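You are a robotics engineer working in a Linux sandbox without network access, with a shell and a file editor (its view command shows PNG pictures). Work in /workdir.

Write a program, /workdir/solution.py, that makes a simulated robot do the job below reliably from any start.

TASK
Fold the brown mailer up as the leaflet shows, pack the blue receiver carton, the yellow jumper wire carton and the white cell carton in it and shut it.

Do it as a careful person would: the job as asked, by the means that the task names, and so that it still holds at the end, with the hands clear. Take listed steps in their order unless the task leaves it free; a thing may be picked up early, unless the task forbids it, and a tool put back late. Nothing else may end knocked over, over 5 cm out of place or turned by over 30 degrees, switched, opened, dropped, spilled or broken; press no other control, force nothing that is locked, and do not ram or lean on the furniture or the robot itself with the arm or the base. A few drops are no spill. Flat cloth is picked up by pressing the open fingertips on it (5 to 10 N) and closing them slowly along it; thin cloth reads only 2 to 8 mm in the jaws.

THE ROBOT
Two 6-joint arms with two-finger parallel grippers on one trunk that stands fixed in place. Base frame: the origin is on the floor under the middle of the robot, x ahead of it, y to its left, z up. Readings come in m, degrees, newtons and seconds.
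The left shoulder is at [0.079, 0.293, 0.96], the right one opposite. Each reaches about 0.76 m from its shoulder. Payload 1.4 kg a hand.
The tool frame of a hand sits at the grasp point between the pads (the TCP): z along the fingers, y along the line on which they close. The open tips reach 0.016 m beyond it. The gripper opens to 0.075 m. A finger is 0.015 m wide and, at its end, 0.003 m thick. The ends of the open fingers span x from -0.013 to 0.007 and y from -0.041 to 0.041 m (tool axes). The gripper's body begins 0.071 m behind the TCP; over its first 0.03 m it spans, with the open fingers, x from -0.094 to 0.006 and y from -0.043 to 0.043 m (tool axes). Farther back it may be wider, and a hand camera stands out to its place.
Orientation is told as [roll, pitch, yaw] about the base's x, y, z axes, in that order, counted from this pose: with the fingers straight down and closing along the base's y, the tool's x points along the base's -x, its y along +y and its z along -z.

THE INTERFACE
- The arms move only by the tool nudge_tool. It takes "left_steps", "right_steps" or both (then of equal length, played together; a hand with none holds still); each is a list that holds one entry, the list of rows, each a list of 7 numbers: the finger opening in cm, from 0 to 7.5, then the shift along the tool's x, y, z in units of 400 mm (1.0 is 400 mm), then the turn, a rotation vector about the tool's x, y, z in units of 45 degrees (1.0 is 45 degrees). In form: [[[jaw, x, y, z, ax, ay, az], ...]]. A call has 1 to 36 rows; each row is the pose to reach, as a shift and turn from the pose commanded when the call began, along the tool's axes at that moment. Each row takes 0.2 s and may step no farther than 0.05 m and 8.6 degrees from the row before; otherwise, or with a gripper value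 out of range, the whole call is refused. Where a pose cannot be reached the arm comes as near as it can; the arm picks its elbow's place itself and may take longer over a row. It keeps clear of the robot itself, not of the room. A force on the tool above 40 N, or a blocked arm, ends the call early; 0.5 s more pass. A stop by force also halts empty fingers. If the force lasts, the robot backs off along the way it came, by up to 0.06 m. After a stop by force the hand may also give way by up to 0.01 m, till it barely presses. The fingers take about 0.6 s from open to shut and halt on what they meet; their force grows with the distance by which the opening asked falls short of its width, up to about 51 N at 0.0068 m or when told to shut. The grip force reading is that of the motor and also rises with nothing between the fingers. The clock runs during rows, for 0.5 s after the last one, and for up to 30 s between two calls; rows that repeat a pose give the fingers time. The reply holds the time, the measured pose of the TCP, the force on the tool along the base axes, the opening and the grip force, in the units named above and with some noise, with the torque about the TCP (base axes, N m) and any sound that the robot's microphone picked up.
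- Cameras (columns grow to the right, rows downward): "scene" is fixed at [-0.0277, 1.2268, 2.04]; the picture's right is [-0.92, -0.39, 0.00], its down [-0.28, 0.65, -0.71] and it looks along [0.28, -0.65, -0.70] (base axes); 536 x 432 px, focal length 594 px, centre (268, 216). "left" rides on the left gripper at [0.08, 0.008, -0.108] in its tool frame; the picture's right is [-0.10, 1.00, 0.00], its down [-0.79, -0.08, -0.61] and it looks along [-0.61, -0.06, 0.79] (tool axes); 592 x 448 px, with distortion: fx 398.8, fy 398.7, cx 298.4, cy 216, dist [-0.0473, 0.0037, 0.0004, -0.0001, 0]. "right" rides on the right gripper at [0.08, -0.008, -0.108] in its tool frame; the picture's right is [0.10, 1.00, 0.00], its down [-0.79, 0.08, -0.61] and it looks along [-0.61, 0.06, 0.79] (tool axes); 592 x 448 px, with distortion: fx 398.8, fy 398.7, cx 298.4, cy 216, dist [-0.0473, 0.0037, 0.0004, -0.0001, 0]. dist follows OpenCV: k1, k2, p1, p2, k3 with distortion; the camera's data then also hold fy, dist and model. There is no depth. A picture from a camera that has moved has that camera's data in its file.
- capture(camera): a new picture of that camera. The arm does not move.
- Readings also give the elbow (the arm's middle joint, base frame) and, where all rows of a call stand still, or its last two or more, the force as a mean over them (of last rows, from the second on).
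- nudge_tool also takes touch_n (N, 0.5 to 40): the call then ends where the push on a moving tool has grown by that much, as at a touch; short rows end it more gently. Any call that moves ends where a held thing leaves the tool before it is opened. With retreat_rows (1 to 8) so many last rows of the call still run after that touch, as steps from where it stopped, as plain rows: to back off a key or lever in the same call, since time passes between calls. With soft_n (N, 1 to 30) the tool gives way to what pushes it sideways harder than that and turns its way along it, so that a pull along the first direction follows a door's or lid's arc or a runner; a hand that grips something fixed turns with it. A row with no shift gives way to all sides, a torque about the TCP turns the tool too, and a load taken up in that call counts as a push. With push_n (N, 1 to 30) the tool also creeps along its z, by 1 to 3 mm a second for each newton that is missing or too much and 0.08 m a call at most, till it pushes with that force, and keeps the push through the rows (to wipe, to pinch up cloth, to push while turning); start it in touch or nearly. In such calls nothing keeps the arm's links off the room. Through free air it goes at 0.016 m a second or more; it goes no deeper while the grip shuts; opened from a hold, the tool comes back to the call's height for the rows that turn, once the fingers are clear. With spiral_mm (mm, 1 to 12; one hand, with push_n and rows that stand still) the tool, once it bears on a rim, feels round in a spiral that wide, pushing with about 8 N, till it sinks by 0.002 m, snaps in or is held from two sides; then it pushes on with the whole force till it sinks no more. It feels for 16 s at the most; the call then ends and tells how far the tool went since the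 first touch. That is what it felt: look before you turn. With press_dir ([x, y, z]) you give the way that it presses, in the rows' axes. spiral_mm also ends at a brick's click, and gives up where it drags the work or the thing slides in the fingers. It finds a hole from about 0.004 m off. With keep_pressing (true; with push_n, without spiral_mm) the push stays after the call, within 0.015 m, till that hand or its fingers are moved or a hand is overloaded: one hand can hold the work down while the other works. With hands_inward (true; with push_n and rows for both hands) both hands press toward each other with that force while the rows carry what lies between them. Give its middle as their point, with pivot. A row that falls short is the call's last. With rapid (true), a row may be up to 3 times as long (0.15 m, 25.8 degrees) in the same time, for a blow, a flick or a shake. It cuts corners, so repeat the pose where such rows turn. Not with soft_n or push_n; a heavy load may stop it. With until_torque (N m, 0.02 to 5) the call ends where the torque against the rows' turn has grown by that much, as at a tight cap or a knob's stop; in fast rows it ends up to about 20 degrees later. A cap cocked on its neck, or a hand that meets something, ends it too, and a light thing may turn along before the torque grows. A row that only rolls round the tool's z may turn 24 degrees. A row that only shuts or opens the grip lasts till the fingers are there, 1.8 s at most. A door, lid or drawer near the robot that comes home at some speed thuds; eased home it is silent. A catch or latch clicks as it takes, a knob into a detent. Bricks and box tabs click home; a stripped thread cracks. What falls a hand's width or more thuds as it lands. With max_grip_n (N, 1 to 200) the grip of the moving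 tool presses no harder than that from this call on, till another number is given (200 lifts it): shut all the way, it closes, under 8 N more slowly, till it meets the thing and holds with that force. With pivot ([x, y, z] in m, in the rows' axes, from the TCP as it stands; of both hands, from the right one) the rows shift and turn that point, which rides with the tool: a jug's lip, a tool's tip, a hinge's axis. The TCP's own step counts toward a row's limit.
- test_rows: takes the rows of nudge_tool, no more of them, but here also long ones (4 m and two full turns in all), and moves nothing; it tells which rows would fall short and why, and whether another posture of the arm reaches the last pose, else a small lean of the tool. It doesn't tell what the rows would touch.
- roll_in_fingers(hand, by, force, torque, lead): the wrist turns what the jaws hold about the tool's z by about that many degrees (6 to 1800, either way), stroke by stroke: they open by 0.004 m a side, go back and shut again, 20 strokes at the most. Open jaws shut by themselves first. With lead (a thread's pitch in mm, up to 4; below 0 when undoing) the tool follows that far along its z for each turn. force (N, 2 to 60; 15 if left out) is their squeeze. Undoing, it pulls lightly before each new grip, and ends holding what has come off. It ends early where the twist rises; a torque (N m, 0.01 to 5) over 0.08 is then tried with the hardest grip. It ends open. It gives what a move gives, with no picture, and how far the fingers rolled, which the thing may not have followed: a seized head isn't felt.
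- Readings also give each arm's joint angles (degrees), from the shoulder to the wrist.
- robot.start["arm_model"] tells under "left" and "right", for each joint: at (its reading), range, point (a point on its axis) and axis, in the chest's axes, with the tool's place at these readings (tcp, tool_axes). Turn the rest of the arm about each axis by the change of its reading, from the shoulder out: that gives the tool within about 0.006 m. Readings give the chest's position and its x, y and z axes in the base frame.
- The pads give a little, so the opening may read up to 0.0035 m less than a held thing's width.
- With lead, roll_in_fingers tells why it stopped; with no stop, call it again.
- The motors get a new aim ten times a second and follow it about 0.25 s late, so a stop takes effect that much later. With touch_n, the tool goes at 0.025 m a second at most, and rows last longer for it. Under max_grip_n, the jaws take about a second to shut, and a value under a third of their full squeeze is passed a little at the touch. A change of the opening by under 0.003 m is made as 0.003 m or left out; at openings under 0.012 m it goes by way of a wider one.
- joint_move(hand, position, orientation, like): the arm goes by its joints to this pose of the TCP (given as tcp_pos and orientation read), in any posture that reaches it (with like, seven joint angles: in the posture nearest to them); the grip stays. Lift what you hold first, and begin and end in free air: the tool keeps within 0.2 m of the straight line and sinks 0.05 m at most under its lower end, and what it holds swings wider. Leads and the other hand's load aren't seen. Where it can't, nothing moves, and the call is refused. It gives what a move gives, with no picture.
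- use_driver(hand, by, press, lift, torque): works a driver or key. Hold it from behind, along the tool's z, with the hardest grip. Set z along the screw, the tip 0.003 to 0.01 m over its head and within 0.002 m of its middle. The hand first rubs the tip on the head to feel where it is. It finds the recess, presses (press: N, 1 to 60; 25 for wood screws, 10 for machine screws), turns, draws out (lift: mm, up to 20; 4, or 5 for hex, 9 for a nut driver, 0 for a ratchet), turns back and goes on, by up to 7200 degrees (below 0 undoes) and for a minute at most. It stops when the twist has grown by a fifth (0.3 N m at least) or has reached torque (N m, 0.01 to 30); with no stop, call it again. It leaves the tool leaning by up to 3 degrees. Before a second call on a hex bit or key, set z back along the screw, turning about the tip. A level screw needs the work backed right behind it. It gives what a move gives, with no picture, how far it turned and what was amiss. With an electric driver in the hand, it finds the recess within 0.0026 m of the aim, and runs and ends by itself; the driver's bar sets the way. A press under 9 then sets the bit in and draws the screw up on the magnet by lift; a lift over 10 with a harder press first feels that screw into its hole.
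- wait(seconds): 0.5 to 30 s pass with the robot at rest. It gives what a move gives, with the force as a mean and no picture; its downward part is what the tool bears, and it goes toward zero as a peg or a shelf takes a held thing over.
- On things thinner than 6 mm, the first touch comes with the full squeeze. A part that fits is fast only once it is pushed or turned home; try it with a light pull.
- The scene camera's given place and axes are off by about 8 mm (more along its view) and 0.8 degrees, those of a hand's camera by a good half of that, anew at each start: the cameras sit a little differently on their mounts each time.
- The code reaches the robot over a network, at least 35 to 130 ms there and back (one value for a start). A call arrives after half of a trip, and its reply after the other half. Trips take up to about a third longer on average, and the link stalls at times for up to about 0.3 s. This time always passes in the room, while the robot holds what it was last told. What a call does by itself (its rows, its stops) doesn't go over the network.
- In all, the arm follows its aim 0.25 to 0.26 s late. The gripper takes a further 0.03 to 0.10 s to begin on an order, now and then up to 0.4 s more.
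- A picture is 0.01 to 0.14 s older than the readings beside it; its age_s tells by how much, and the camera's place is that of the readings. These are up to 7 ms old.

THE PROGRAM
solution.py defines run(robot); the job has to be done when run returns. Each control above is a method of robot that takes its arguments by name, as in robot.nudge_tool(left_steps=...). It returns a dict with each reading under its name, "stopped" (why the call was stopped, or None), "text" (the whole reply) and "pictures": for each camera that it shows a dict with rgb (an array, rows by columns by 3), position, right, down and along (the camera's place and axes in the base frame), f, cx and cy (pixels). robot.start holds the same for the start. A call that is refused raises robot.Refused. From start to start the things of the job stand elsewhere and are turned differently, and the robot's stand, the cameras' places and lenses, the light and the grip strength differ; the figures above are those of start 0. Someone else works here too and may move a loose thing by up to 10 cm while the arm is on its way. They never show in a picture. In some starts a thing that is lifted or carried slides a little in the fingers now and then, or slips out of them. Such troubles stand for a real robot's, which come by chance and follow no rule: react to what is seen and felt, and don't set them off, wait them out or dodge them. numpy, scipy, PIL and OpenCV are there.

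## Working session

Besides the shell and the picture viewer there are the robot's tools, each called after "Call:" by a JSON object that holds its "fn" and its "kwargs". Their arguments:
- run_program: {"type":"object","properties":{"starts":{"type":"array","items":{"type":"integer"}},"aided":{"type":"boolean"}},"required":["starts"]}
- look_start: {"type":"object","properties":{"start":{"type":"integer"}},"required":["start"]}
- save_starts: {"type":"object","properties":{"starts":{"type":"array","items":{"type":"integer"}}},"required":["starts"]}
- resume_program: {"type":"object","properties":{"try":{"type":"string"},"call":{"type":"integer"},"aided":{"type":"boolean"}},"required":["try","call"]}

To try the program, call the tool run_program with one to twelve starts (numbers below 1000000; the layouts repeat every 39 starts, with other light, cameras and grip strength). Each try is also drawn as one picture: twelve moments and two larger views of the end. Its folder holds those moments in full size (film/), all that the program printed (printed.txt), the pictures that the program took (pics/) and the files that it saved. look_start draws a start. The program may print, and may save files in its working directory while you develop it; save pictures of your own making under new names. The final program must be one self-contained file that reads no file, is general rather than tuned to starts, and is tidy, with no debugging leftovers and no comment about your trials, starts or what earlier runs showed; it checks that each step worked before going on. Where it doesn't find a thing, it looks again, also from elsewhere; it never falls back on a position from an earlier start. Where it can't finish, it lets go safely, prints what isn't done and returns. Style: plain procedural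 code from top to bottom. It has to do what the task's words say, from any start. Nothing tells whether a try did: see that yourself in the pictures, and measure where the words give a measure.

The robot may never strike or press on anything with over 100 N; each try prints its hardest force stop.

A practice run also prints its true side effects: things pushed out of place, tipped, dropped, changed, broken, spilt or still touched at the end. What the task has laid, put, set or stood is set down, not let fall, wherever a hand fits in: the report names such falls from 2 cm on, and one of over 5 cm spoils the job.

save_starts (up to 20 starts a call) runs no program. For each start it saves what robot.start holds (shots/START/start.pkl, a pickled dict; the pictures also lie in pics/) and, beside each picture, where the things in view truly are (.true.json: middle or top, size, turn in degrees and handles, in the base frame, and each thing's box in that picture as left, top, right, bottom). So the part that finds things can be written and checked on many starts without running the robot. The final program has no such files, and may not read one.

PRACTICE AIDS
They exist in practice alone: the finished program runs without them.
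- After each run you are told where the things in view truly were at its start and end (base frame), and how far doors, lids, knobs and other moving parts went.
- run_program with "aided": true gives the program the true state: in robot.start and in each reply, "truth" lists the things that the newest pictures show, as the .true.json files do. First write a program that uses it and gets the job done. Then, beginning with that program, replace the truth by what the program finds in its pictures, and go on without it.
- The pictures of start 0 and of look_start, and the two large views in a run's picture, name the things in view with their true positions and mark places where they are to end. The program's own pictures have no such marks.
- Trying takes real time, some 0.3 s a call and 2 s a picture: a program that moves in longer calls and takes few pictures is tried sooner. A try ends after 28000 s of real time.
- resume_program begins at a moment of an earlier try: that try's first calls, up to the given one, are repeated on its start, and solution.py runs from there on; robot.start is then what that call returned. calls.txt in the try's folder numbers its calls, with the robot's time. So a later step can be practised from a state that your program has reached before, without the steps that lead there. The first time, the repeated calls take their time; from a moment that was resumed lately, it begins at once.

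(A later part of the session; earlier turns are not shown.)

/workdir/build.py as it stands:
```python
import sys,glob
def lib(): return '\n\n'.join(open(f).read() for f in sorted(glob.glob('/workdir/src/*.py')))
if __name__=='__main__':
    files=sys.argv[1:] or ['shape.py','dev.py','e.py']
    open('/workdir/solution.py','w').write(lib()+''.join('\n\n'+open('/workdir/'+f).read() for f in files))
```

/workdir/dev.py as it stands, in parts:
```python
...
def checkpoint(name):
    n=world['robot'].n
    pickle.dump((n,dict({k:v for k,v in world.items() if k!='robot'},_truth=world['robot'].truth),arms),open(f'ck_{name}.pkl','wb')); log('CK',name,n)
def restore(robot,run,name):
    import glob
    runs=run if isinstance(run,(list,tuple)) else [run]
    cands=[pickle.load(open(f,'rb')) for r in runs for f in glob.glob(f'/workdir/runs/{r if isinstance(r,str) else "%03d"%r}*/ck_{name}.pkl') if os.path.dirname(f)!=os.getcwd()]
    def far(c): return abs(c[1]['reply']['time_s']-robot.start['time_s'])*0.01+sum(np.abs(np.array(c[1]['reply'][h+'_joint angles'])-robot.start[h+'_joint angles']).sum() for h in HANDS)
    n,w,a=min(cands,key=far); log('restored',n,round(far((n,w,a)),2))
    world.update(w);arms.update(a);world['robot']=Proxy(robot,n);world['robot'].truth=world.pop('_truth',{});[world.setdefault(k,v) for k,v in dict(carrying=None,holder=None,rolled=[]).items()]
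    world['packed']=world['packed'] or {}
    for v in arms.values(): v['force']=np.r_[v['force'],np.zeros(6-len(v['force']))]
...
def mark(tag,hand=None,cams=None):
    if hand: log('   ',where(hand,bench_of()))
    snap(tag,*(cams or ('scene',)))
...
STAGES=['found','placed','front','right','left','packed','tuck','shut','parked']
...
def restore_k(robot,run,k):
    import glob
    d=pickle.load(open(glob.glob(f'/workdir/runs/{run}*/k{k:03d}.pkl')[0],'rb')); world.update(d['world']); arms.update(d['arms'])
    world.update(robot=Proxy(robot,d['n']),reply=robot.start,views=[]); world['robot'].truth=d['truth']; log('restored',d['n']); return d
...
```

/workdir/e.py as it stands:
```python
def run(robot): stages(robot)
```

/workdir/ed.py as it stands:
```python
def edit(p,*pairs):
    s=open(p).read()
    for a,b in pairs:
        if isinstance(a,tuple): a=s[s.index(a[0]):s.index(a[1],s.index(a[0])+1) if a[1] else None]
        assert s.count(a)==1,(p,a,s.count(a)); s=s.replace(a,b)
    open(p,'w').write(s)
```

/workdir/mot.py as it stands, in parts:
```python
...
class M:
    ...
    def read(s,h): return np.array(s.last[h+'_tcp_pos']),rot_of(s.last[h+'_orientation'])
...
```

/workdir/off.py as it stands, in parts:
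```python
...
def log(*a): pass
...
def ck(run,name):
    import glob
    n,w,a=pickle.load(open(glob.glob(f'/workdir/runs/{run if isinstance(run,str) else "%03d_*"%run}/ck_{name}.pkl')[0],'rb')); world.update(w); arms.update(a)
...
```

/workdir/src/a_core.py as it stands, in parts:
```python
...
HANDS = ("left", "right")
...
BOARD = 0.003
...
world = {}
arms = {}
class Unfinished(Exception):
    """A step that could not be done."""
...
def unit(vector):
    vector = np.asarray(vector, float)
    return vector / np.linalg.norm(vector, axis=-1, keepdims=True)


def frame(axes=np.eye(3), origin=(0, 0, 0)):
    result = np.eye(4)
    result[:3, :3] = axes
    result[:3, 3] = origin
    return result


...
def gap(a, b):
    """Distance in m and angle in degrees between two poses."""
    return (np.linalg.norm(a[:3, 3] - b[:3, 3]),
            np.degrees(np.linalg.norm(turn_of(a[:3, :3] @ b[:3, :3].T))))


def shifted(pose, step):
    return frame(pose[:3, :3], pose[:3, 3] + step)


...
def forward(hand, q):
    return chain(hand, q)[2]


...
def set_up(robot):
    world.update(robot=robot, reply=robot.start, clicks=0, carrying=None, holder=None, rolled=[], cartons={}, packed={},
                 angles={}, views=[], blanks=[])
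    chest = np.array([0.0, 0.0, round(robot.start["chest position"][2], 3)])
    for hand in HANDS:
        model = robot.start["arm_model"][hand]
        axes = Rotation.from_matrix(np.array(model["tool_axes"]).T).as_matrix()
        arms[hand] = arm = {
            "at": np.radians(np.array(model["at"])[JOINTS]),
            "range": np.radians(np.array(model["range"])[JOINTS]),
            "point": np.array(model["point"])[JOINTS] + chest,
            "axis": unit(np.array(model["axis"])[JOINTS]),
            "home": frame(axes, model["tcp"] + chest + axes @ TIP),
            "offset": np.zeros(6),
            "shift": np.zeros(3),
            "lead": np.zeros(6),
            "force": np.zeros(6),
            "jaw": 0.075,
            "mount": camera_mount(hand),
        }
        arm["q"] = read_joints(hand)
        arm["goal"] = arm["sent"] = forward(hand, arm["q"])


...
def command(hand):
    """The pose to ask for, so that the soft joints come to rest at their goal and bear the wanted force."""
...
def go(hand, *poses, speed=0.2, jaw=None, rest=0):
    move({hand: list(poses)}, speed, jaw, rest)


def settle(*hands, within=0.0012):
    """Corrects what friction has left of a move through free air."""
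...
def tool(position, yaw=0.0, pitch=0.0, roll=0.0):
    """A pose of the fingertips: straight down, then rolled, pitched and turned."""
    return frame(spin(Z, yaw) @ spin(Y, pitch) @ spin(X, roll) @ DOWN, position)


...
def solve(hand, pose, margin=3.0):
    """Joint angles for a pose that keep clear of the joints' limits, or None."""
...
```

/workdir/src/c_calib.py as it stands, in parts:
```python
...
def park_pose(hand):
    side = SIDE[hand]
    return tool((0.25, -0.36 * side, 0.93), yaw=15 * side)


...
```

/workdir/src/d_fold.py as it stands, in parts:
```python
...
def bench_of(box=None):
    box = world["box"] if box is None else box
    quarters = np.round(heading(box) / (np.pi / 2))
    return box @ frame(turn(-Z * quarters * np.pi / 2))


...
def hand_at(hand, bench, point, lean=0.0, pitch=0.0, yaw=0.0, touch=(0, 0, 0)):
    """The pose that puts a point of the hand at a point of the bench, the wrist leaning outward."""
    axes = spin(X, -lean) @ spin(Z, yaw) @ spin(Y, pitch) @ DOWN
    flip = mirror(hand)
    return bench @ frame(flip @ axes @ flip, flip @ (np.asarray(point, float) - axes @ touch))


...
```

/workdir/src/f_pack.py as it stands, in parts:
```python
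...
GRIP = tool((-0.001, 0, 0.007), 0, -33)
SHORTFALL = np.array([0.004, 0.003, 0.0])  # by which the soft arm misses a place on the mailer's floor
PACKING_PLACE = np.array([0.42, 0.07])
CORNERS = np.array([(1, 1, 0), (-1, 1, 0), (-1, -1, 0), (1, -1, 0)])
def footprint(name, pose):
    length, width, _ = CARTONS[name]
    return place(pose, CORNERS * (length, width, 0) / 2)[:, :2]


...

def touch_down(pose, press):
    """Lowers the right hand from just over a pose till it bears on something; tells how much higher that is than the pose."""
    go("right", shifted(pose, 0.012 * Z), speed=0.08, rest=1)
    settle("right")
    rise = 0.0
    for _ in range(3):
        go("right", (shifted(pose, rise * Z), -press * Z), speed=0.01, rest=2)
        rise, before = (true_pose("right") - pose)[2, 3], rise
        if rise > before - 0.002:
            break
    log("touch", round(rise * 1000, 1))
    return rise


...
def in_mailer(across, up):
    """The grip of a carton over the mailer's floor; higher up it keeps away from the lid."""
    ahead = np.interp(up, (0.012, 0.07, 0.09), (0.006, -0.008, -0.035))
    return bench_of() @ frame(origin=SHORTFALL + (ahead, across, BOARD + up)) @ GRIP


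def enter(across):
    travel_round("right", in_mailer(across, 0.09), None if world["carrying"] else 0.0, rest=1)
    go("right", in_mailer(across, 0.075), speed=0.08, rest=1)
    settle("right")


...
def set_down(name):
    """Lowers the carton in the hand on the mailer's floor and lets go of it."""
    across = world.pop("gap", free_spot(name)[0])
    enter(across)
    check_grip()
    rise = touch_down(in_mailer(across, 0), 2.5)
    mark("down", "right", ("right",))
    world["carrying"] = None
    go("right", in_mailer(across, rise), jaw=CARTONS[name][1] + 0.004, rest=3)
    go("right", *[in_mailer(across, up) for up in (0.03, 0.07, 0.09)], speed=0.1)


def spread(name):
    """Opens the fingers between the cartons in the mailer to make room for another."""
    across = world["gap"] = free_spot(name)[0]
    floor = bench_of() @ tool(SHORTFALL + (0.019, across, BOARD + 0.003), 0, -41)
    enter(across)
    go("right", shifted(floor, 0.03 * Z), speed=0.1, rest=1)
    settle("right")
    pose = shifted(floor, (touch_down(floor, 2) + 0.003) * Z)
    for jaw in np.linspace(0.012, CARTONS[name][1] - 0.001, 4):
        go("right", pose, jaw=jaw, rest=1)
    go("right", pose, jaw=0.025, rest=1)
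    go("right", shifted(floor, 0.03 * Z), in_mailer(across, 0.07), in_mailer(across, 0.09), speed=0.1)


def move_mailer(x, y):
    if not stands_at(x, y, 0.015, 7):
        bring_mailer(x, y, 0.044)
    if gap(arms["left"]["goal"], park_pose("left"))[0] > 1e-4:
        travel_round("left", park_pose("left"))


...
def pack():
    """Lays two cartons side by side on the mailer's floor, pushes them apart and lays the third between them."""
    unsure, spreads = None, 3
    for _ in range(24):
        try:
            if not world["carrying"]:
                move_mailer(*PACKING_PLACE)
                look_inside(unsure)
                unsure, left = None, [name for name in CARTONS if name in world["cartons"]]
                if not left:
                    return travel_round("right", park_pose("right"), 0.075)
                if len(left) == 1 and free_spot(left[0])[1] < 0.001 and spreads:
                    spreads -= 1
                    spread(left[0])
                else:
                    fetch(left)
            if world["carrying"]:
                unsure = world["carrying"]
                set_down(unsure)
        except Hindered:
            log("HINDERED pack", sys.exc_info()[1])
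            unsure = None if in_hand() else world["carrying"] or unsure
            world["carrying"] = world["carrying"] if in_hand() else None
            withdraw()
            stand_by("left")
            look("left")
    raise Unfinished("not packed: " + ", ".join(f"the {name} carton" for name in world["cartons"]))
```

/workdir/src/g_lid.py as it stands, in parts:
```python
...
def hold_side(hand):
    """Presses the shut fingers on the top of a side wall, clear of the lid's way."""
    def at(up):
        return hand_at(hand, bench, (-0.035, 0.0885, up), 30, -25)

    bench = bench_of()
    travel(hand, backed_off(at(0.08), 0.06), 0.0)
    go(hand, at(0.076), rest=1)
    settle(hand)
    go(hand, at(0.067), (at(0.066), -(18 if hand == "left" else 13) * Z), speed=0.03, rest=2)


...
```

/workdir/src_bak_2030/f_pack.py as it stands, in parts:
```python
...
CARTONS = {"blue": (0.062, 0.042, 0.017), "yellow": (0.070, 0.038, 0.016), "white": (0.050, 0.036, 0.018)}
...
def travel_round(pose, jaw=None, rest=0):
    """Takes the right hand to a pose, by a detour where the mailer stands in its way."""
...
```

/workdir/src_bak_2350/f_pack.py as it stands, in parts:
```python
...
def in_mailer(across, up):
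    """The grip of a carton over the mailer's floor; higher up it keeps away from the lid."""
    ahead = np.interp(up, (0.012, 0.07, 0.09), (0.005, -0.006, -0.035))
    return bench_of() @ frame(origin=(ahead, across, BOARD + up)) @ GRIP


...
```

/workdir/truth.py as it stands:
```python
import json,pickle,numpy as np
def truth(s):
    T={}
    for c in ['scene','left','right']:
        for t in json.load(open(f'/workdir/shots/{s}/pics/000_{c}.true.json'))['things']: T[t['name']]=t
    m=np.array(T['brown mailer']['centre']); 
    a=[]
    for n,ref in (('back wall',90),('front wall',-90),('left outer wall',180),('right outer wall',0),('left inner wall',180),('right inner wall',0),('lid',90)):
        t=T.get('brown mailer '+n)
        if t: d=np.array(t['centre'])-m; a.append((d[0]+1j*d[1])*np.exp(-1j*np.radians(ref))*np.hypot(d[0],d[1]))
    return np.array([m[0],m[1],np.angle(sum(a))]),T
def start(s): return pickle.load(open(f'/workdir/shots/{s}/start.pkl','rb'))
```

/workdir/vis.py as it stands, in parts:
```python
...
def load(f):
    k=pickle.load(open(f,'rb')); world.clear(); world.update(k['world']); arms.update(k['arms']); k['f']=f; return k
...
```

```bash
cd /workdir && python3 - <<'EOF'
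from ed import edit
edit('src/f_pack.py',('def move_mailer(x, y):','''def overhang(name):
    """By how much a packed carton reaches into the way of the lid's wings."""
    return np.abs(footprint(name, world["packed"][name])[:, 1]).max() - 0.068


def gather(name):
    """Slides a packed carton toward the mailer's middle under the shut fingertips."""
    across = np.clip(world["packed"][name][1, 3] * 0.85, -0.046, 0.046)
    step = -np.sign(across) * (overhang(name) + 0.007) * bench_of()[:3, 1]
    begin = in_mailer(across, CARTONS[name][2] - 0.003) @ frame(origin=(0.003, 0, 0))
    log("gather", name, overhang(name))
    enter(across)
    pose = shifted(begin, touch_down(begin, 4) * Z)
    go("right", *[(shifted(pose, share * step), 2 * unit(step) - 4 * Z) for share in (0, 1)], speed=0.03, rest=2)
    go("right", (shifted(pose, step), -Z), shifted(pose, step + 0.02 * Z), speed=0.06)
    go("right", in_mailer(0.7 * across, 0.07), in_mailer(0.7 * across, 0.09), speed=0.1)


def move_mailer(x, y):'''),
('''    unsure, spreads = None, 3
    for _ in range(24):''','''    unsure, spreads, gathers = None, 2, 4
    for _ in range(28):'''),
('''                if not left:
                    return travel_round("right", park_pose("right"), 0.075)
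                if len(left) == 1''','''                if not left:
                    outermost = max(world["packed"], key=overhang)
                    if overhang(outermost) < 0 or not gathers:
                        return travel_round("right", park_pose("right"), 0.075)
                    gathers -= 1
                    gather(outermost)
                elif len(left) == 1'''),
('''pushes them apart and lays the third between them."""''','''pushes them apart, lays the third between and closes the row."""'''),
('''    raise Unfinished("not packed: " + ", ".join(f"the {name} carton" for name in world["cartons"]))''','''    raise Unfinished("the cartons can't all be laid in the mailer")'''))
EOF
cat off.py; sed -n 1,60p dry.py
```

```text
import build,types
def log(*a): pass
exec(build.lib())
from truth import truth,start
np.set_printoptions(precision=2,suppress=True,linewidth=200)
def begin(s):
    d=start(s); world.clear(); arms.clear(); set_up(types.SimpleNamespace(start=d)); return {n:view_of(n,d['pictures'][n]) for n in d['pictures']}
import pickle,re
exec(open('/workdir/shape.py').read())
def ck(run,name):
    import glob
    n,w,a=pickle.load(open(glob.glob(f'/workdir/runs/{run if isinstance(run,str) else "%03d_*"%run}/ck_{name}.pkl')[0],'rb')); world.update(w); arms.update(a)
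def marg(hand,P):
    q=solve(hand,P,0)
    if q is None: return '  -  '
    m=np.degrees(np.minimum(q-arms[hand]['range'][:,0],arms[hand]['range'][:,1]-q)); return '%2.0f J%d'%(m.min(),m.argmin()+1)
BOXED={'front':89,'back':89}
for s in '+-': BOXED.update({'front ear'+s:90,'back ear'+s:90,'outer'+s:90,'top'+s:80,'inner'+s:100})
# kinematic dry run: margins of commanded poses per stage/function
exec(open('off.py').read())
import inspect,sys
exec(open('dev.py').read().replace("_LOG=open('log.txt','a')","_LOG=open('/tmp/dry.log','w')"))
move=_move
REC={}
class Fake:
    Refused=RuntimeError; n=0; truth={}
    def wait(s,**k): pass
def setreply():
    r=world['reply']=dict(world['reply'])
    for h in HANDS:
        q=arms[h]['q']-arms[h]['offset']; P=forward(h,q); r[h+'_tcp_pos']=place(P,-TIP); r[h+'_orientation']=Rotation.from_matrix(P[:3,:3]@DOWN).as_euler('xyz',degrees=True)
        a=np.zeros(7); a[JOINTS]=np.degrees(q); r[h+'_joint angles']=a; r[h+'_grip_width']=CARTONS[world['carrying']][1] if h=='right' and world['carrying'] else max(arms[h]['jaw'],0.0025)
    r['stopped']=None; r['text']=''
CQ={}
def play(aims,**o):
    names=[f.function for f in inspect.stack()][1:]
    names=[n for n in names if n not in('send','move','go','travel','swing','steer','settle','pinch','<module>','dry','<listcomp>','travel_round','work')][::-1]
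    key='/'.join(names[:1]+names[1:][-2:]).replace('stage_','')
    R=REC.setdefault(key,{'J':(99,''),'x':(9,''),'A':(9,''),'E':(999,'')})
    n=min(36,len(next(iter(aims.values()))))
    for k in range(n):
        for h,rows in aims.items():
            pose,jaw=rows[k]; q,miss=inverse(h,pose,CQ.get(h,arms[h]['q'])); CQ[h]=q; arms[h]['sent'],arms[h]['jaw']=pose,jaw
            m=np.degrees(np.minimum(q-arms[h]['range'][:,0],arms[h]['range'][:,1]-q)); R['J']=min(R['J'],(round(m.min()),h[0]+'J%d'%(m.argmin()+1)))
            R['E']=min(R['E'],(round(np.degrees(q[2])) if miss<1e-3 else -round(miss*1000),h[0]))
            P=place(pose,np.vstack([GRIPPER_BODY,GRIPPER_CAMERA])); 
            d=np.hypot(np.maximum(P[:,0]-0.155,0),np.maximum(P[:,2]-0.87,0))+np.minimum(np.maximum(P[:,0]-0.155,P[:,2]-0.87),0); R['x']=min(R['x'],(round(d.min(),3),h[0]))
        if k%3==0 or k==n-1:
            c=clearance(*[v for h in HANDS for v in (CQ.get(h,arms[h]['q']),arms[h]['jaw'])]); R['A']=min(R['A'],(round(c[0],3),c[1]+'/'+c[2]))
    if 'latch' in names: world['clicks']+=1
    setreply(); return ''
def adopt_pose(h): return forward(h,read_joints(h))
def mark(*a): pass
def fine(*a): pass
def checkpoint(*a): pass
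def keep(*a,**k): pass
def cartons(): pass
def take(n): pass
def look(*a,**k):
    if angle_of('lid')>80: world['angles']['lid']=95
def look_carton(*a,**k): pass
def look_flat(): pass
def calibrate_again(): return True
def find_cartons(*n):
    for k in n: travel_round('right',viewing_pose(world['cartons'][k][:2,3]),0.075)
def spot_carton(view,name,middle,reach,floors=(TABLE,),least=0,swivel=0):
    if reach==0.025: return world['cartons'][name]
    n=list(world['packed']).index(name) if name in world['packed'] else len(world['packed'])
    return bench_of()@flat_frame(0.004,((0.03,-0.032,0) if not REC.get('packed/pack/spread') else (0.052,-0.05,0))[n],0,BOARD)
def locate(*a): return True
def dry(stages_,x=0.43,lim=(10,0.03,0.04,50),prep=None):
    begin(2); world['robot']=Fake(); REC.clear(); CQ.clear()
    world.update(box=flat_frame(x,0.13,0),place=np.array([x,0.13]),angles={},rolled=[],near=0.2,far=0.7,right=-0.15)
    world['cartons']={n:flat_frame(a,-0.14,0.3) for n,a in zip(CARTONS,(0.36,0.45,0.54))}
    for h in HANDS: travel(h,park_pose(h))
    if prep: prep()
    REC.clear()
    for s in stages_: globals()['stage_'+s]()
```

```bash
cd /workdir && cat > o38.py <<'EOF'
exec(open('off.py').read())
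ck('109_start10','tuck')
bench=bench_of()
for hand in HANDS:
  for lean,pitch in ((30,-25),(25,-25),(25,-15),(22,-20)):
    P=hand_at(hand,bench,(-0.035,0.0885,0.066),lean,pitch); a=arms[hand]; a['q']=solve(hand,P); a['lead']=np.zeros(6); o=[]
    for F in (13,16,18):
        a['force']=np.r_[0,0,-F,0,0,0]; o.append(np.round(np.array(gap(command(hand),forward(hand,a['q']-a['offset'])))*(1000,1)))
    print(hand,lean,pitch,o)
EOF
python3 o38.py; echo "def run(robot): resume(robot,'109')" > e.py; python3 build.py; grep -E "CK left" runs/109_start0/log.txt;  grep -c . runs/109_start0/calls.txt; ls runs/109_start0/k*.pkl | tail -12
```

```text
left 30 -25 [array([55., 11.]), array([68., 13.]), array([77., 15.])]
left 25 -25 [array([57., 11.]), array([70., 13.]), array([79., 15.])]
left 25 -15 [array([43.,  8.]), array([53., 10.]), array([60., 11.])]
left 22 -20 [array([50.,  9.]), array([61., 12.]), array([69., 13.])]
right 30 -25 [array([101.,  17.]), array([124.,  21.]), array([140.,  24.])]
right 25 -25 [array([96., 16.]), array([118.,  20.]), array([133.,  23.])]
right 25 -15 [array([83., 14.]), array([102.,  17.]), array([115.,  19.])]
right 22 -20 [array([86., 15.]), array([106.,  18.]), array([119.,  20.])]
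CK left 473
852
runs/109_start0/k064.pkl
runs/109_start0/k066.pkl
runs/109_start0/k067.pkl
runs/109_start0/k068.pkl
runs/109_start0/k070.pkl
runs/109_start0/k071.pkl
runs/109_start0/k072.pkl
runs/109_start0/k074.pkl
runs/109_start0/k075.pkl
runs/109_start0/k081.pkl
runs/109_start0/k082.pkl
runs/109_start0/k084.pkl
```

```bash
cd /workdir && python3 - <<'EOF'
from ed import edit
edit('src/g_lid.py',('(-0.035, 0.0885, up), 30, -25)','(-0.035, 0.0885, up), 28, -15)'),('-(18 if hand == "left" else 13) * Z','-16 * Z'))
EOF
sed -n 60,80p dry.py; python3 dry.py 0.43 | tail; python3 - <<'EOF'
import pickle
for k in (74,75,81):
    d=pickle.load(open(f'/workdir/runs/109_start0/k{k:03d}.pkl','rb')); print(k,d['tag'],d['n'])
import glob
for f in sorted(glob.glob('/workdir/runs/109_start0/k0[56]*.pkl')):
    d=pickle.load(open(f,'rb')); print(f[-7:],d['tag'],d['n'],d.get('name'),list(d['world']['packed']))
EOF
```

```text
    for s in stages_: globals()['stage_'+s]()
    for k,R in REC.items():
        t=[f"{a}={R[a][0]} {R[a][1]}" for a,l in zip('JxAE',lim) if R[a][0]<l]
        if t: print(k,' | '.join(t))
    print([l for l in open('/tmp/dry.log').read().split('\n') if 'way' in l])
_pinch=pinch
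def pinch(h,p,f=200):
    _pinch(h,p,f)
    return 0.0025 if inspect.stack()[1].function!='pick' else CARTONS[inspect.stack()[1].frame.f_locals['name']][1]
if __name__=='__main__': dry(STAGES[2:],float(sys.argv[1]))
raise_walls/raise_back_wall J=7 lJ4
raise_walls/raise_front_wall J=3 lJ4 | A=0.038 m5/body
<lambda>/fold_back_ear/fold_flap E=47 l
pack/fetch/pick x=0.016 r
pack/pick/touch_down x=0.025 r
fold_lid_flaps/crease_tuck J=9 rJ4
[]
74 look 783
75 look 790
81 look 829
050.pkl carton 563 yellow ['blue']
051.pkl look 566 None ['blue']
052.pkl carton 567 blue ['blue']
053.pkl carton 570 yellow ['blue']
055.pkl look 603 None ['blue']
056.pkl carton 604 yellow ['blue']
057.pkl look 625 None ['blue', 'yellow']
058.pkl carton 626 yellow ['blue', 'yellow']
059.pkl carton 630 white ['blue', 'yellow']
061.pkl look 663 None ['blue', 'yellow']
062.pkl carton 664 white ['blue', 'yellow']
063.pkl look 668 None ['blue', 'yellow', 'white']
064.pkl look 681 None ['blue', 'yellow', 'white']
066.pkl look 708 None ['blue', 'yellow', 'white']
067.pkl look 714 None ['blue', 'yellow', 'white']
068.pkl look 727 None ['blue', 'yellow', 'white']
```

```bash
cd /workdir && cat > e.py <<'EOF'
@guarded
def run(robot):
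    restore_k(robot,'109_start0',62)
    world['packed']['white']=world['cartons'].pop('white')
    for s in STAGES[5:]: globals()['stage_'+s](); checkpoint(s)
EOF
python3 build.py
```

```text
(no output)
```

Call:
{"fn": "resume_program", "kwargs": {"try": "109_start0", "call": 664, "aided": true}}

```text
start 0: the program ran to its end; ended at 1906 s after 264 calls; force stops 0; side effects: none; picture: runs/110_start0/film.png
truly, at the start (base frame, m): brown mailer middle [0.346, 0.169, 0.741], turned -72.0 degrees; blue receiver carton middle [0.528, -0.089, 0.748], turned 163.0 degrees; brown mailer inside top [0.35, 0.17, 0.743], turned -72.0 degrees; yellow jumper wire carton middle [0.264, -0.093, 0.748], turned -56.0 degrees; white cell carton middle [0.419, -0.162, 0.749], turned 62.0 degrees; brown mailer back wall middle [0.428, 0.195, 0.741], turned to -0.0 degrees (shut 90.0, open 0.0); brown mailer front wall middle [0.265, 0.143, 0.741], turned to 0.0 degrees (shut 90.0, open 0.0); brown mailer left outer wall middle [0.309, 0.286, 0.741], turned to -0.0 degrees (shut 90.0, open 0.0); brown mailer left back ear middle [0.392, 0.301, 0.741], turned to 0.0 degrees (shut 90.0, open 0.0); brown mailer right outer wall middle [0.383, 0.052, 0.741], turned to -0.0 degrees (shut 90.0, open 0.0); brown mailer right back ear middle [0.46, 0.089, 0.741], turned to 0.0 degrees (shut 90.0, open 0.0); brown mailer left front ear middle [0.232, 0.25, 0.741], turned to -0.0 degrees (shut 90.0, open 0.0); brown mailer right front ear middle [0.3, 0.038, 0.741], turned to -0.0 degrees (shut 90.0, open 0.0); brown mailer left wall top middle [0.298, 0.319, 0.741], turned to 0.0 degrees (shut 90.0, open 0.0); brown mailer lid middle [0.508, 0.221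, 0.741], turned to -0.0 degrees (shut 90.0, open 0.0); brown mailer right wall top middle [0.394, 0.019, 0.741], turned to 0.0 degrees (shut 90.0, open 0.0)
truly, at the end (base frame, m): brown mailer middle [0.437, 0.152, 0.741], turned -86.0 degrees; brown mailer left wall top middle [0.431, 0.239, 0.805], turned to 85.0 degrees (shut 90.0, open 0.0); brown mailer left outer wall middle [0.43, 0.243, 0.773], turned to 89.6 degrees (shut 90.0, open 0.0); brown mailer left inner wall middle [0.431, 0.236, 0.774], turned to 94.3 degrees (shut 90.0, open 0.0); brown mailer left lid wing middle [0.433, 0.229, 0.779], turned to 94.8 degrees (shut 90.0, open 0.0); brown mailer front wall middle [0.383, 0.148, 0.773], turned to 89.4 degrees (shut 90.0, open 0.0); brown mailer tuck flap middle [0.386, 0.148, 0.772], turned to 88.2 degrees (shut 90.0, open 0.0); brown mailer lid middle [0.437, 0.152, 0.802], turned to 91.4 degrees (shut 90.0, open 0.0); steel parts dish middle [0.08, -0.62, 0.781], turned 180.0 degrees; brown mailer back wall middle [0.49, 0.156, 0.773], turned to 91.0 degrees (shut 90.0, open 0.0); brown mailer right wall top middle [0.443, 0.064, 0.804], turned to 91.1 degrees (shut 90.0, open 0.0); brown mailer right inner wall middle [0.443, 0.068, 0.773], turned to 88.2 degrees (shut 90.0, open 0.0); brown mailer right outer wall middle [0.443, 0.061, 0.773], turned to 89.6 degrees (shut 90.0, open 0.0); top left desk drawer middle [-0.049, -0.406, 0.618], slid to 0.0 (shut 0.0, open 0.33)
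truly, parts that move: brown mailer back wall turns from 90 (shut) to 0 (open) degrees: -0 at the start, -0 to 146.9 on the way, 91 at the end; brown mailer front wall turns from 90 (shut) to 0 (open) degrees: 0 at the start, 0 to 138 on the way, 89.4 at the end; brown mailer left outer wall turns from 90 (shut) to 0 (open) degrees: -0 at the start, -0 to 90.4 on the way, 89.6 at the end; brown mailer left back ear turns from 90 (shut) to 0 (open) degrees: 0 at the start, -27.9 to 148.9 on the way, 89.5 at the end; brown mailer right outer wall turns from 90 (shut) to 0 (open) degrees: -0 at the start, -1.6 to 90.4 on the way, 89.6 at the end; brown mailer right back ear turns from 90 (shut) to 0 (open) degrees: 0 at the start, -27.9 to 159.1 on the way, 89.8 at the end; brown mailer left front ear turns from 90 (shut) to 0 (open) degrees: -0 at the start, -6.4 to 149.3 on the way, 89.5 at the end; brown mailer right front ear turns from 90 (shut) to 0 (open) degrees: -0 at the start, -6.4 to 152.1 on the way, 89.5 at the end
```

```bash
cd /workdir && grep -vE '^(  fit|  carton|carton|l[0-9]|    l at|flap)' runs/110_start0/log.txt | cut -c1-170
```

```text
restored 664
look r   err [ 0.3 -1.8] 0.6 moved [-1.  1.]
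    blue [ 2. 48.] -180 0.751 0 est [-1. 50.] -1 age 0
    yellow [  6. -58.] 3 0.751 0 est [  2. -56.] 1 age 0
    white [  7. -11.] -180 0.752 0 est [  3. -10.] -1 age 0
gather yellow 0.007316763913302479
touch -2.3
look r   err [-2.3 -0.9] -0.0 moved [ 5. 19.]
    blue [ 2. 49.] -180 0.751 0 est [ 3. 47.] -2 age 0
    yellow [  6. -57.] 2 0.751 0 est [  2. -56.] 1 age 0
    white [  7. -10.] 179 0.752 0 est [  8. -13.] 0 age 0
gather yellow 0.007316763913302479
touch -1.7
look l   err [ 6.6 -2.1] -0.5 moved [5. 0.]
look r   err [-1.8 -2.1] 0.2 moved [-9. -0.]
    blue [ 3. 48.] -180 0.751 0 est [ 3. 48.] 0 age 0
    yellow [ 11. -42.] 2 0.751 0 est [ 11. -42.] 2 age 0
    white [ 8. -5.] -178 0.752 0 est [ 8. -6.] 2 age 0
gather blue 0.001168259407023281
touch -0.9
look r   err [-2.1 -1.9] 0.3 moved [-0.  0.]
    blue [ 3. 48.] -180 0.751 0 est [ 4. 48.] 0 age 0
    yellow [ 11. -42.] 2 0.751 0 est [ 12. -42.] 2 age 0
    white [ 8. -5.] -178 0.752 0 est [ 8. -6.] 2 age 0
gather blue 0.0011911770232920504
touch -0.8
look r   err [-2.7 -2.1] 0.2 moved [-1. -0.]
    blue [ 3. 48.] -180 0.751 0 est [ 4. 47.] 0 age 0
    yellow [ 11. -42.] 2 0.751 0 est [ 12. -42.] 3 age 0
    white [ 8. -5.] -178 0.752 0 est [ 9. -6.] 2 age 0
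CK packed 757
look l   err [ 3.5 -4.6] -1.1 moved [ 6. -2.]
look r   err [-1.7  1. ] 0.2 moved [-6.  3.]
    r at [ 33.1 -42.5 119.8] goal [ 33.  -42.1 120. ] dq [ 0.5  1.2 -1.5 -1.9  2.   0.8] F [-5.2, -5.3, 2.4]
look r  wing+=91/91 lid=-1/-2 err [ 1.1 -0.9] 0.1 moved [ 4. -3.]
look l   err [ 5.4 -3. ] 0.0 moved [ 4. -2.]
look l   err [ 5.3 -4.6] -0.0 moved [ 6. -4.]
look l  wing-=92/95 lid=-0/-1 err [ 2.2 -3.6] -0.7 moved [-2.  2.]
CK wings 846
look l   err [ 3.3 -2.9] -0.7 moved [1. 0.]
look r   err [ 3. -1.] -0.5 moved [-0.  2.]
tuck pinched 0.0022
    r at [ 25.  -45.6 168. ] goal [ 28.9 -48.  167. ] dq [ 0.1  1.3 -1.3 -2.5  1.9 -1.9] F [-5.7, -4.0, 3.8]
tuck bw=89 fw=89 lbe=90 liw=94 llwg=95 low=90 lwt=86 ld=3 riw=95 rlwg=91 rwt=84 tf=92 | [0.441, 0.15, 0.742] -88.0 t0
look r  tuck=48/47 lid=2/1 err [0.6 1.3] -0.1 moved [0. 3.]
CK tuck 878
look l   err [ 4.1 -1.5] -0.1 moved [ 4. -3.]
pressed bw=91 fw=89 llwg=95 lwt=85 ld=91 rbe=90 riw=90 rlwg=91 row=90 rwt=91 tf=88 | [0.437, 0.152, 0.741] -86.0 t0
look l  lid=96/91 tuck=82/88 err [ 4.4 -3.8] 0.1 moved [-4. -0.]
CK shut 926
CK parked 928
```

```bash
cd /workdir && grep -E '^pressed' runs/109_start0/log.txt; python3 - <<'EOF'
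from ed import edit
edit('src/f_pack.py',(('def overhang(name):','def move_mailer'),''),
('''    unsure, spreads, gathers = None, 2, 4
    for _ in range(28):''','''    unsure, spreads = None, 2
    for _ in range(24):'''),
(('''                    outermost = max(''',''' len(left) == 1 and'''),'''                    return travel_round("right", park_pose("right"), 0.075)
                if'''),
('''pushes them apart, lays the third between and closes the row."""''','''pushes them apart and lays the third between them."""'''),
(('SHORTFALL = np.array','PACKING_PLACE ='),''),
('origin=SHORTFALL + (ahead, across, BOARD + up)','origin=(ahead, across, BOARD + up)'),
('''    rise = touch_down(in_mailer(across, 0), 2.5)
''','''    for up in (0.022, -0.002):
        go("right", in_mailer(across, up), speed=0.04, rest=1)
        settle("right")
'''),
('in_mailer(across, rise), jaw','in_mailer(across, -0.002), jaw'),
('for up in (0.03, 0.07, 0.09)], speed=0.1)','for up in (0.02, 0.07, 0.09)], speed=0.06)'),
('tool(SHORTFALL + (0.019, across, BOARD + 0.003), 0, -41)','tool((0.019, across, BOARD + 0.005), 0, -41)'),
(('''    go("right", shifted(floor, 0.03 * Z), speed=0.1, rest=1)''','''    go("right", shifted(floor, 0.03 * Z), in_mailer'''),'''    for up in (0.02, 0):
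        go("right", shifted(floor, up * Z), speed=0.06, rest=1)
        settle("right")
    for jaw in (*np.linspace(0.012, CARTONS[name][1] - 0.001, 4), 0.025):
        go("right", floor, jaw=jaw, rest=1)
'''),
('ahead = np.interp(up, (0.012, 0.07, 0.09), (0.006,','ahead = np.interp(up, (0.022, 0.07, 0.09), (0.005,'))
EOF
sed -n '/^def in_mailer/,/^def move_mailer/p' src/f_pack.py; echo "def run(robot): resume(robot,'109','packed')" > e.py; python3 build.py; grep "CK left" runs/109*/log.txt
```

```text
pressed fw=90 liw=85 llwg=94 lwt=94 ld=80 rbe=90 riw=86 rlwg=92 row=90 rwt=94 tf=98 | [0.436, 0.153, 0.741] -87.0 t0
pressed bw=91 fw=89 liw=86 llwg=94 low=90 lwt=94 ld=92 riw=86 rlwg=92 row=90 rwt=93 tf=88 | [0.437, 0.153, 0.741] -87.0 t0
def in_mailer(across, up):
    """The grip of a carton over the mailer's floor; higher up it keeps away from the lid."""
    ahead = np.interp(up, (0.022, 0.07, 0.09), (0.005, -0.008, -0.035))
    return bench_of() @ frame(origin=(ahead, across, BOARD + up)) @ GRIP


def enter(across):
    travel_round("right", in_mailer(across, 0.09), None if world["carrying"] else 0.0, rest=1)
    go("right", in_mailer(across, 0.075), speed=0.08, rest=1)
    settle("right")


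def free_spot(name):
    """Where across the mailer there is most room for a carton, and how much is left beside it there."""
    def room(across):
        return min([max(span.min() - across, across - span.max()) for span in spans] + [1.0])

    spans = [footprint(other, pose)[:, 1] for other, pose in world["packed"].items()]
    half = CARTONS[name][1] / 2
    across = max(np.linspace(0.051 - half, half - 0.051, 65), key=room)
    return across, room(across) - half


def set_down(name):
    """Lowers the carton in the hand on the mailer's floor and lets go of it."""
    across = world.pop("gap", free_spot(name)[0])
    enter(across)
    check_grip()
    for up in (0.022, -0.002):
        go("right", in_mailer(across, up), speed=0.04, rest=1)
        settle("right")
    mark("down", "right", ("right",))
    world["carrying"] = None
    go("right", in_mailer(across, -0.002), jaw=CARTONS[name][1] + 0.004, rest=3)
    go("right", *[in_mailer(across, up) for up in (0.02, 0.07, 0.09)], speed=0.06)


def spread(name):
    """Opens the fingers between the cartons in the mailer to make room for another."""
    across = world["gap"] = free_spot(name)[0]
    floor = bench_of() @ tool((0.019, across, BOARD + 0.005), 0, -41)
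    enter(across)
    for up in (0.02, 0):
        go("right", shifted(floor, up * Z), speed=0.06, rest=1)
        settle("right")
    for jaw in (*np.linspace(0.012, CARTONS[name][1] - 0.001, 4), 0.025):
        go("right", floor, jaw=jaw, rest=1)
    go("right", shifted(floor, 0.03 * Z), in_mailer(across, 0.07), in_mailer(across, 0.09), speed=0.1)


def move_mailer(x, y):
runs/109_start0/log.txt:CK left 473
runs/109_start10/log.txt:CK left 445
runs/109_start12/log.txt:CK left 414
runs/109_start13/log.txt:CK left 441
runs/109_start20/log.txt:CK left 467
runs/109_start31/log.txt:CK left 473
```

Call:
{"fn": "resume_program", "kwargs": {"try": "109_start0", "call": 473, "aided": true}}

```text
start 0: the program ran to its end; ended at 1416 s after 203 calls; force stops 0; side effects: none; picture: runs/111_start0/film.png
truly, at the start (base frame, m): brown mailer middle [0.346, 0.169, 0.741], turned -72.0 degrees; blue receiver carton middle [0.528, -0.089, 0.748], turned 163.0 degrees; brown mailer inside top [0.35, 0.17, 0.743], turned -72.0 degrees; yellow jumper wire carton middle [0.264, -0.093, 0.748], turned -56.0 degrees; white cell carton middle [0.419, -0.162, 0.749], turned 62.0 degrees; brown mailer back wall middle [0.428, 0.195, 0.741], turned to -0.0 degrees (shut 90.0, open 0.0); brown mailer front wall middle [0.265, 0.143, 0.741], turned to 0.0 degrees (shut 90.0, open 0.0); brown mailer left outer wall middle [0.309, 0.286, 0.741], turned to -0.0 degrees (shut 90.0, open 0.0); brown mailer left back ear middle [0.392, 0.301, 0.741], turned to 0.0 degrees (shut 90.0, open 0.0); brown mailer right outer wall middle [0.383, 0.052, 0.741], turned to -0.0 degrees (shut 90.0, open 0.0); brown mailer right back ear middle [0.46, 0.089, 0.741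], turned to 0.0 degrees (shut 90.0, open 0.0); brown mailer left front ear middle [0.232, 0.25, 0.741], turned to -0.0 degrees (shut 90.0, open 0.0); brown mailer right front ear middle [0.3, 0.038, 0.741], turned to -0.0 degrees (shut 90.0, open 0.0); brown mailer left wall top middle [0.298, 0.319, 0.741], turned to 0.0 degrees (shut 90.0, open 0.0); brown mailer lid middle [0.508, 0.221, 0.741], turned to -0.0 degrees (shut 90.0, open 0.0); brown mailer right wall top middle [0.394, 0.019, 0.741], turned to 0.0 degrees (shut 90.0, open 0.0)
truly, at the end (base frame, m): brown mailer middle [0.416, 0.078, 0.741], turned -91.0 degrees; blue receiver carton middle [0.418, 0.119, 0.751], turned 90.0 degrees; brown mailer inside top [0.42, 0.078, 0.743], turned -91.0 degrees; yellow jumper wire carton middle [0.407, 0.029, 0.751], turned -97.0 degrees; white cell carton middle [0.423, 0.075, 0.752], turned 91.0 degrees; brown mailer left wall top middle [0.417, 0.166, 0.805], turned to 84.8 degrees (shut 90.0, open 0.0); brown mailer left lid wing middle [0.472, 0.18, 0.857], turned to -1.2 degrees (shut 90.0, open 0.0); brown mailer left outer wall middle [0.417, 0.169, 0.773], turned to 89.6 degrees (shut 90.0, open 0.0); brown mailer left inner wall middle [0.417, 0.162, 0.774], turned to 94.5 degrees (shut 90.0, open 0.0); brown mailer front wall middle [0.362, 0.079, 0.773], turned to 90.6 degrees (shut 90.0, open 0.0); steel parts dish middle [0.08, -0.62, 0.781], turned 180.0 degrees; brown mailer tuck flap middle [0.47, 0.078, 0.937], turned to 0.5 degrees (shut 90.0, open 0.0); brown mailer lid middle [0.47, 0.078, 0.857], turned to 0.4 degrees (shut 90.0, open 0.0); brown mailer back wall middle [0.47, 0.078, 0.773], turned to 89.4 degrees (shut 90.0, open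 0.0); brown mailer right lid wing middle [0.469, -0.025, 0.857], turned to 0.3 degrees (shut 90.0, open 0.0); brown mailer right wall top middle [0.415, -0.009, 0.805], turned to 84.0 degrees (shut 90.0, open 0.0)
truly, parts that move: brown mailer back wall turns from 90 (shut) to 0 (open) degrees: -0 at the start, -0 to 146.9 on the way, 89.4 at the end; brown mailer front wall turns from 90 (shut) to 0 (open) degrees: 0 at the start, 0 to 138 on the way, 90.6 at the end; brown mailer left outer wall turns from 90 (shut) to 0 (open) degrees: -0 at the start, -0 to 90.4 on the way, 89.6 at the end; brown mailer left back ear turns from 90 (shut) to 0 (open) degrees: 0 at the start, -27.9 to 148.9 on the way, 89.5 at the end; brown mailer right outer wall turns from 90 (shut) to 0 (open) degrees: -0 at the start, -1.6 to 90.4 on the way, 89.6 at the end; brown mailer right back ear turns from 90 (shut) to 0 (open) degrees: 0 at the start, -27.9 to 159.1 on the way, 89.5 at the end; brown mailer left front ear turns from 90 (shut) to 0 (open) degrees: -0 at the start, -6.4 to 149.3 on the way, 89.5 at the end; brown mailer right front ear turns from 90 (shut) to 0 (open) degrees: -0 at the start, -6.4 to 152.1 on the way, 89.5 at the end
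```

```bash
cd /workdir && grep -vE '^(  fit|  carton|carton|l[0-9]|    l at|flap|down|  \?\?|drag|touch)' runs/111_start0/log.txt | cut -c1-150
```

```text
restored 473 0.2
look l   err [ 4.9 -2.5] 0.0 moved [-3.  2.]
look r   err [-0.9 -2.2] 0.4 moved [-6.  0.]
picked blue 0.041
    r at [ 4.4 31.4  9.3] goal [ 4. 30.  8.] dq [-0.9  2.1  1.3 -2.7  0.7 -0.2] F [-0.7, 3.6, 8.0]
look r   err [-1. -3.] 0.3 moved [ 1. -1.]
    blue [-1. 28.] -179 0.751 0 est [-2. 28.] -1 age 0
plan [('white', array([ 0.442 , -0.1662])), ('yellow', array([ 0.362 , -0.1262]))]
look r   err [-0.7 -1.8] 0.4 moved [0. 1.]
    blue [-1. 28.] -179 0.751 0 est [-2. 28.] 1 age 0
picked yellow 0.0371
    r at [  6.1 -29.    9.6] goal [  4. -32.   8.] dq [-0.4  2.2  1.1  2.2 -1.5  0.8] F [0.6, 4.1, 6.8]
look r   err [ 0.8 -2.5] 0.0 moved [6. 2.]
    blue [-0. 27.] -179 0.751 0 est [-2. 27.] 1 age 0
    yellow [ -7. -36.] 0 0.751 0 est [ -9. -35.] 0 age 0
look r   err [ 0.6 -2.5] -0.1 moved [-0.  0.]
    blue [ 0. 38.] -178 0.751 0 est [-2. 37.] 3 age 0
    yellow [ -8. -48.] -6 0.751 0 est [ -9. -48.] -5 age 0
picked white 0.0355
    r at [ 8.   1.  16.8] goal [ 4.  -5.2  8. ] dq [-0.7  7.1  1.8  3.1 -1.1 -1.1] F [-7.1, -5.5, 19.0]
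look r   err [ 0.  -2.5] 0.0 moved [2. 3.]
    blue [ 1. 41.] -179 0.751 0 est [-0. 46.] -1 age 0
    yellow [ -8. -50.] -6 0.751 0 est [-10. -48.] -5 age 0
    white [ 7. -3.] -178 0.752 0 est [ 5. -5.] 2 age 0
CK packed 676
```

```bash
cd /workdir && python3 - <<'EOF'
from ed import edit
edit('src/f_pack.py',
('''def touch_down(pose, press):''','''def lower(pose):
    """Takes the right hand straight down to a pose."""
    go("right", shifted(pose, 0.02 * Z), speed=0.08, rest=1)
    settle("right")
    go("right", pose, speed=0.03, rest=2)


def touch_down(pose, press):'''),
(('''    for up in (0.022, -0.002):''','''    mark("down"'''),'''    if len(world["packed"]) < 2:
        world["floor"] = touch_down(shifted(in_mailer(across, 0), SHORTFALL), 2.5)
    else:
        lower(in_mailer(across, world["floor"]))
'''),
('go("right", in_mailer(across, -0.002), jaw','go("right", in_mailer(across, world["floor"]), jaw'),
('PACKING_PLACE = np','SHORTFALL = np.array([0.003, 0.003, 0.0])  # by which the soft arm misses a place that it presses on\nPACKING_PLACE = np'),
('(0.022, 0.07, 0.09), (0.005,','(0.012, 0.07, 0.09), (0.006,'),
('for up in (0.02, 0.07, 0.09)], speed=0.06)','for up in (0.03, 0.07, 0.09)], speed=0.08)'),
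('BOARD + 0.005), 0, -41)','BOARD + world["floor"] + 0.006), 0, -41)'),
(('''    for up in (0.02, 0):''','''    for jaw in (*np'''),'    lower(floor)\n'),
('CARTONS[name][1] - 0.001, 4)','CARTONS[name][1] + 0.001, 4)'))
edit('src/a_core.py',('rolled=[], cartons={}, packed={},\n                 angles={},','rolled=[], cartons={}, packed={},\n                 floor=0.0, angles={},'))
EOF
sed -i "s/dict(carrying=None,holder=None,rolled=\[\])/dict(carrying=None,holder=None,rolled=[],floor=0.0)/" dev.py; sed -n '/^def set_down/,/^def move_mailer/p' src/f_pack.py;  python3 build.py
```

```text
def set_down(name):
    """Lowers the carton in the hand on the mailer's floor and lets go of it."""
    across = world.pop("gap", free_spot(name)[0])
    enter(across)
    check_grip()
    if len(world["packed"]) < 2:
        world["floor"] = touch_down(shifted(in_mailer(across, 0), SHORTFALL), 2.5)
    else:
        lower(in_mailer(across, world["floor"]))
    mark("down", "right", ("right",))
    world["carrying"] = None
    go("right", in_mailer(across, world["floor"]), jaw=CARTONS[name][1] + 0.004, rest=3)
    go("right", *[in_mailer(across, up) for up in (0.03, 0.07, 0.09)], speed=0.08)


def spread(name):
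    """Opens the fingers between the cartons in the mailer to make room for another."""
    across = world["gap"] = free_spot(name)[0]
    floor = bench_of() @ tool((0.019, across, BOARD + world["floor"] + 0.006), 0, -41)
    enter(across)
    lower(floor)
    for jaw in (*np.linspace(0.012, CARTONS[name][1] + 0.001, 4), 0.025):
        go("right", floor, jaw=jaw, rest=1)
    go("right", shifted(floor, 0.03 * Z), in_mailer(across, 0.07), in_mailer(across, 0.09), speed=0.1)


def move_mailer(x, y):
```

Call:
{"fn": "resume_program", "kwargs": {"try": "109_start0", "call": 473, "aided": true}}

```text
start 0: the program ran to its end; ended at 1389 s after 185 calls; force stops 0; side effects: none; picture: runs/112_start0/film.png
truly, at the start (base frame, m): brown mailer middle [0.346, 0.169, 0.741], turned -72.0 degrees; blue receiver carton middle [0.528, -0.089, 0.748], turned 163.0 degrees; brown mailer inside top [0.35, 0.17, 0.743], turned -72.0 degrees; yellow jumper wire carton middle [0.264, -0.093, 0.748], turned -56.0 degrees; white cell carton middle [0.419, -0.162, 0.749], turned 62.0 degrees; brown mailer back wall middle [0.428, 0.195, 0.741], turned to -0.0 degrees (shut 90.0, open 0.0); brown mailer front wall middle [0.265, 0.143, 0.741], turned to 0.0 degrees (shut 90.0, open 0.0); brown mailer left outer wall middle [0.309, 0.286, 0.741], turned to -0.0 degrees (shut 90.0, open 0.0); brown mailer left back ear middle [0.392, 0.301, 0.741], turned to 0.0 degrees (shut 90.0, open 0.0); brown mailer right outer wall middle [0.383, 0.052, 0.741], turned to -0.0 degrees (shut 90.0, open 0.0); brown mailer right back ear middle [0.46, 0.089, 0.741], turned to 0.0 degrees (shut 90.0, open 0.0); brown mailer left front ear middle [0.232, 0.25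, 0.741], turned to -0.0 degrees (shut 90.0, open 0.0); brown mailer right front ear middle [0.3, 0.038, 0.741], turned to -0.0 degrees (shut 90.0, open 0.0); brown mailer left wall top middle [0.298, 0.319, 0.741], turned to 0.0 degrees (shut 90.0, open 0.0); brown mailer lid middle [0.508, 0.221, 0.741], turned to -0.0 degrees (shut 90.0, open 0.0); brown mailer right wall top middle [0.394, 0.019, 0.741], turned to 0.0 degrees (shut 90.0, open 0.0)
truly, at the end (base frame, m): brown mailer middle [0.409, 0.073, 0.741], turned -90.0 degrees; blue receiver carton middle [0.413, 0.121, 0.751], turned 91.0 degrees; brown mailer inside top [0.413, 0.073, 0.743], turned -90.0 degrees; yellow jumper wire carton middle [0.41, 0.023, 0.751], turned -87.0 degrees; white cell carton middle [0.417, 0.068, 0.752], turned 93.0 degrees; brown mailer left wall top middle [0.41, 0.161, 0.805], turned to 84.8 degrees (shut 90.0, open 0.0); brown mailer left lid wing middle [0.465, 0.175, 0.857], turned to -1.2 degrees (shut 90.0, open 0.0); brown mailer left outer wall middle [0.41, 0.164, 0.773], turned to 89.6 degrees (shut 90.0, open 0.0); brown mailer left inner wall middle [0.41, 0.157, 0.774], turned to 94.5 degrees (shut 90.0, open 0.0); brown mailer front wall middle [0.355, 0.073, 0.773], turned to 89.4 degrees (shut 90.0, open 0.0); steel parts dish middle [0.08, -0.62, 0.781], turned 180.0 degrees; brown mailer tuck flap middle [0.464, 0.073, 0.937], turned to 0.6 degrees (shut 90.0, open 0.0); brown mailer lid middle [0.464, 0.073, 0.857], turned to 0.4 degrees (shut 90.0, open 0.0); brown mailer back wall middle [0.464, 0.073, 0.773], turned to 89.4 degrees (shut 90.0, open 0.0); brown mailer right lid wing middle [0.464, -0.03, 0.857], turned to 0.3 degrees (shut 90.0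, open 0.0); brown mailer right wall top middle [0.409, -0.015, 0.805], turned to 84.0 degrees (shut 90.0, open 0.0)
truly, parts that move: brown mailer back wall turns from 90 (shut) to 0 (open) degrees: -0 at the start, -0 to 89.4 on the way, 89.4 at the end; brown mailer front wall turns from 90 (shut) to 0 (open) degrees: 0 at the start, 0 to 89.4 on the way, 89.4 at the end; brown mailer left outer wall turns from 90 (shut) to 0 (open) degrees: -0 at the start, -0 to 89.6 on the way, 89.6 at the end; brown mailer left back ear turns from 90 (shut) to 0 (open) degrees: 0 at the start, 0 to 89.5 on the way, 89.5 at the end; brown mailer right outer wall turns from 90 (shut) to 0 (open) degrees: -0 at the start, -0 to 89.6 on the way, 89.6 at the end; brown mailer right back ear turns from 90 (shut) to 0 (open) degrees: 0 at the start, 0 to 89.5 on the way, 89.5 at the end; brown mailer left front ear turns from 90 (shut) to 0 (open) degrees: -0 at the start, -0 to 89.5 on the way, 89.5 at the end; brown mailer right front ear turns from 90 (shut) to 0 (open) degrees: -0 at the start, -0 to 89.5 on the way, 89.5 at the end
```

```bash
cd /workdir && grep -vE '^(  fit|  carton|carton|l[0-9]|    l at|flap|down|  \?\?|drag)' runs/112_start0/log.txt | cut -c1-150
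```

```text
restored 473 0.2
look l   err [ 4.9 -3.1] -0.2 moved [-2.  2.]
look r   err [-1.7 -1.6] 0.3 moved [-7.  1.]
touch -4.0
picked blue 0.041
touch -4.5
    r at [ 2.9 30.8  5.5] goal [ 8.  33.   5.9] dq [ 0.1  2.5  1.1 -1.3 -1.   0.5] F [0.5, -0.2, 7.6]
look r   err [ 1.2 -2.6] 0.1 moved [ 3. -1.]
    blue [ 3. 30.] 180 0.751 0 est [ 1. 31.] 1 age 0
plan [('white', array([ 0.442 , -0.1662])), ('yellow', array([ 0.362 , -0.1262]))]
touch -4.5
touch -1.9
look r   err [ 0.3 -1.9] 0.2 moved [-1.  1.]
    blue [ 3. 30.] 180 0.751 0 est [ 1. 31.] 0 age 0
touch -3.2
picked yellow 0.0374
touch -1.7
    r at [  3.2 -30.9   8.3] goal [  8. -29.  10.] dq [ 0.1  2.2  1.1 -1.   0.2  0.7] F [-0.8, -0.4, 5.9]
look r   err [ 0.5 -2.1] 0.1 moved [ 0. -0.]
    blue [ 3. 30.] 180 0.751 0 est [ 1. 29.] -1 age 0
    yellow [ -0. -31.] 0 0.751 0 est [ -2. -31.] 1 age 0
look r   err [ 0.7 -2.1] 0.1 moved [ 0. -0.]
    blue [ 4. 46.] -179 0.751 0 est [ 2. 45.] 2 age 0
    yellow [  1. -44.] 1 0.751 0 est [ -1. -45.] 2 age 0
touch -3.9
picked white 0.0355
    r at [ 5.9  0.1 12.2] goal [ 5.  -2.1  8.3] dq [ 0.2  1.7  0.9 -1.1  1.1 -0.5] F [-0.1, 0.6, 2.6]
look r   err [ 0.4 -2.5] 0.3 moved [-0. -0.]
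    blue [ 4. 48.] -179 0.751 0 est [ 3. 48.] 0 age 0
    yellow [  1. -50.] 3 0.751 0 est [ -2. -48.] 2 age 0
    white [ 8. -5.] -177 0.752 0 est [ 7. -5.] 3 age 0
CK packed 658
```

```bash
cd /workdir && python3 - <<'EOF'
from ed import edit
edit('src/f_pack.py',('lower(in_mailer(across, world["floor"]))','lower(in_mailer(across, world["floor"] - 0.002))'))
EOF
echo "def run(robot): stages(robot)" > e.py; python3 build.py; cp -r src src_bak_0200
cat > sm.sh <<'EOF'
#!/bin/bash
for r in runs/$1_*; do echo "== $r"; grep -E 'HINDERED|AGAIN|ASTRAY|REFUSED|Unfinished|Error|fail|NOT FOUND|TIGHT|^ +!|look l +lid|\?\? arms' $r/log.txt | grep -vE 'held thing left|click' | cut -c1-${W:-150} | head -${N:-14}; grep -E '^    (blue|yellow|white)' $r/log.txt | tail -3 | cut -d' ' -f5-12 | cut -c1-28 | tr '\n' '|'; grep -E '^CK' $r/log.txt | tail -1; done
EOF
chmod +x sm.sh
```

```text
(no output)
```

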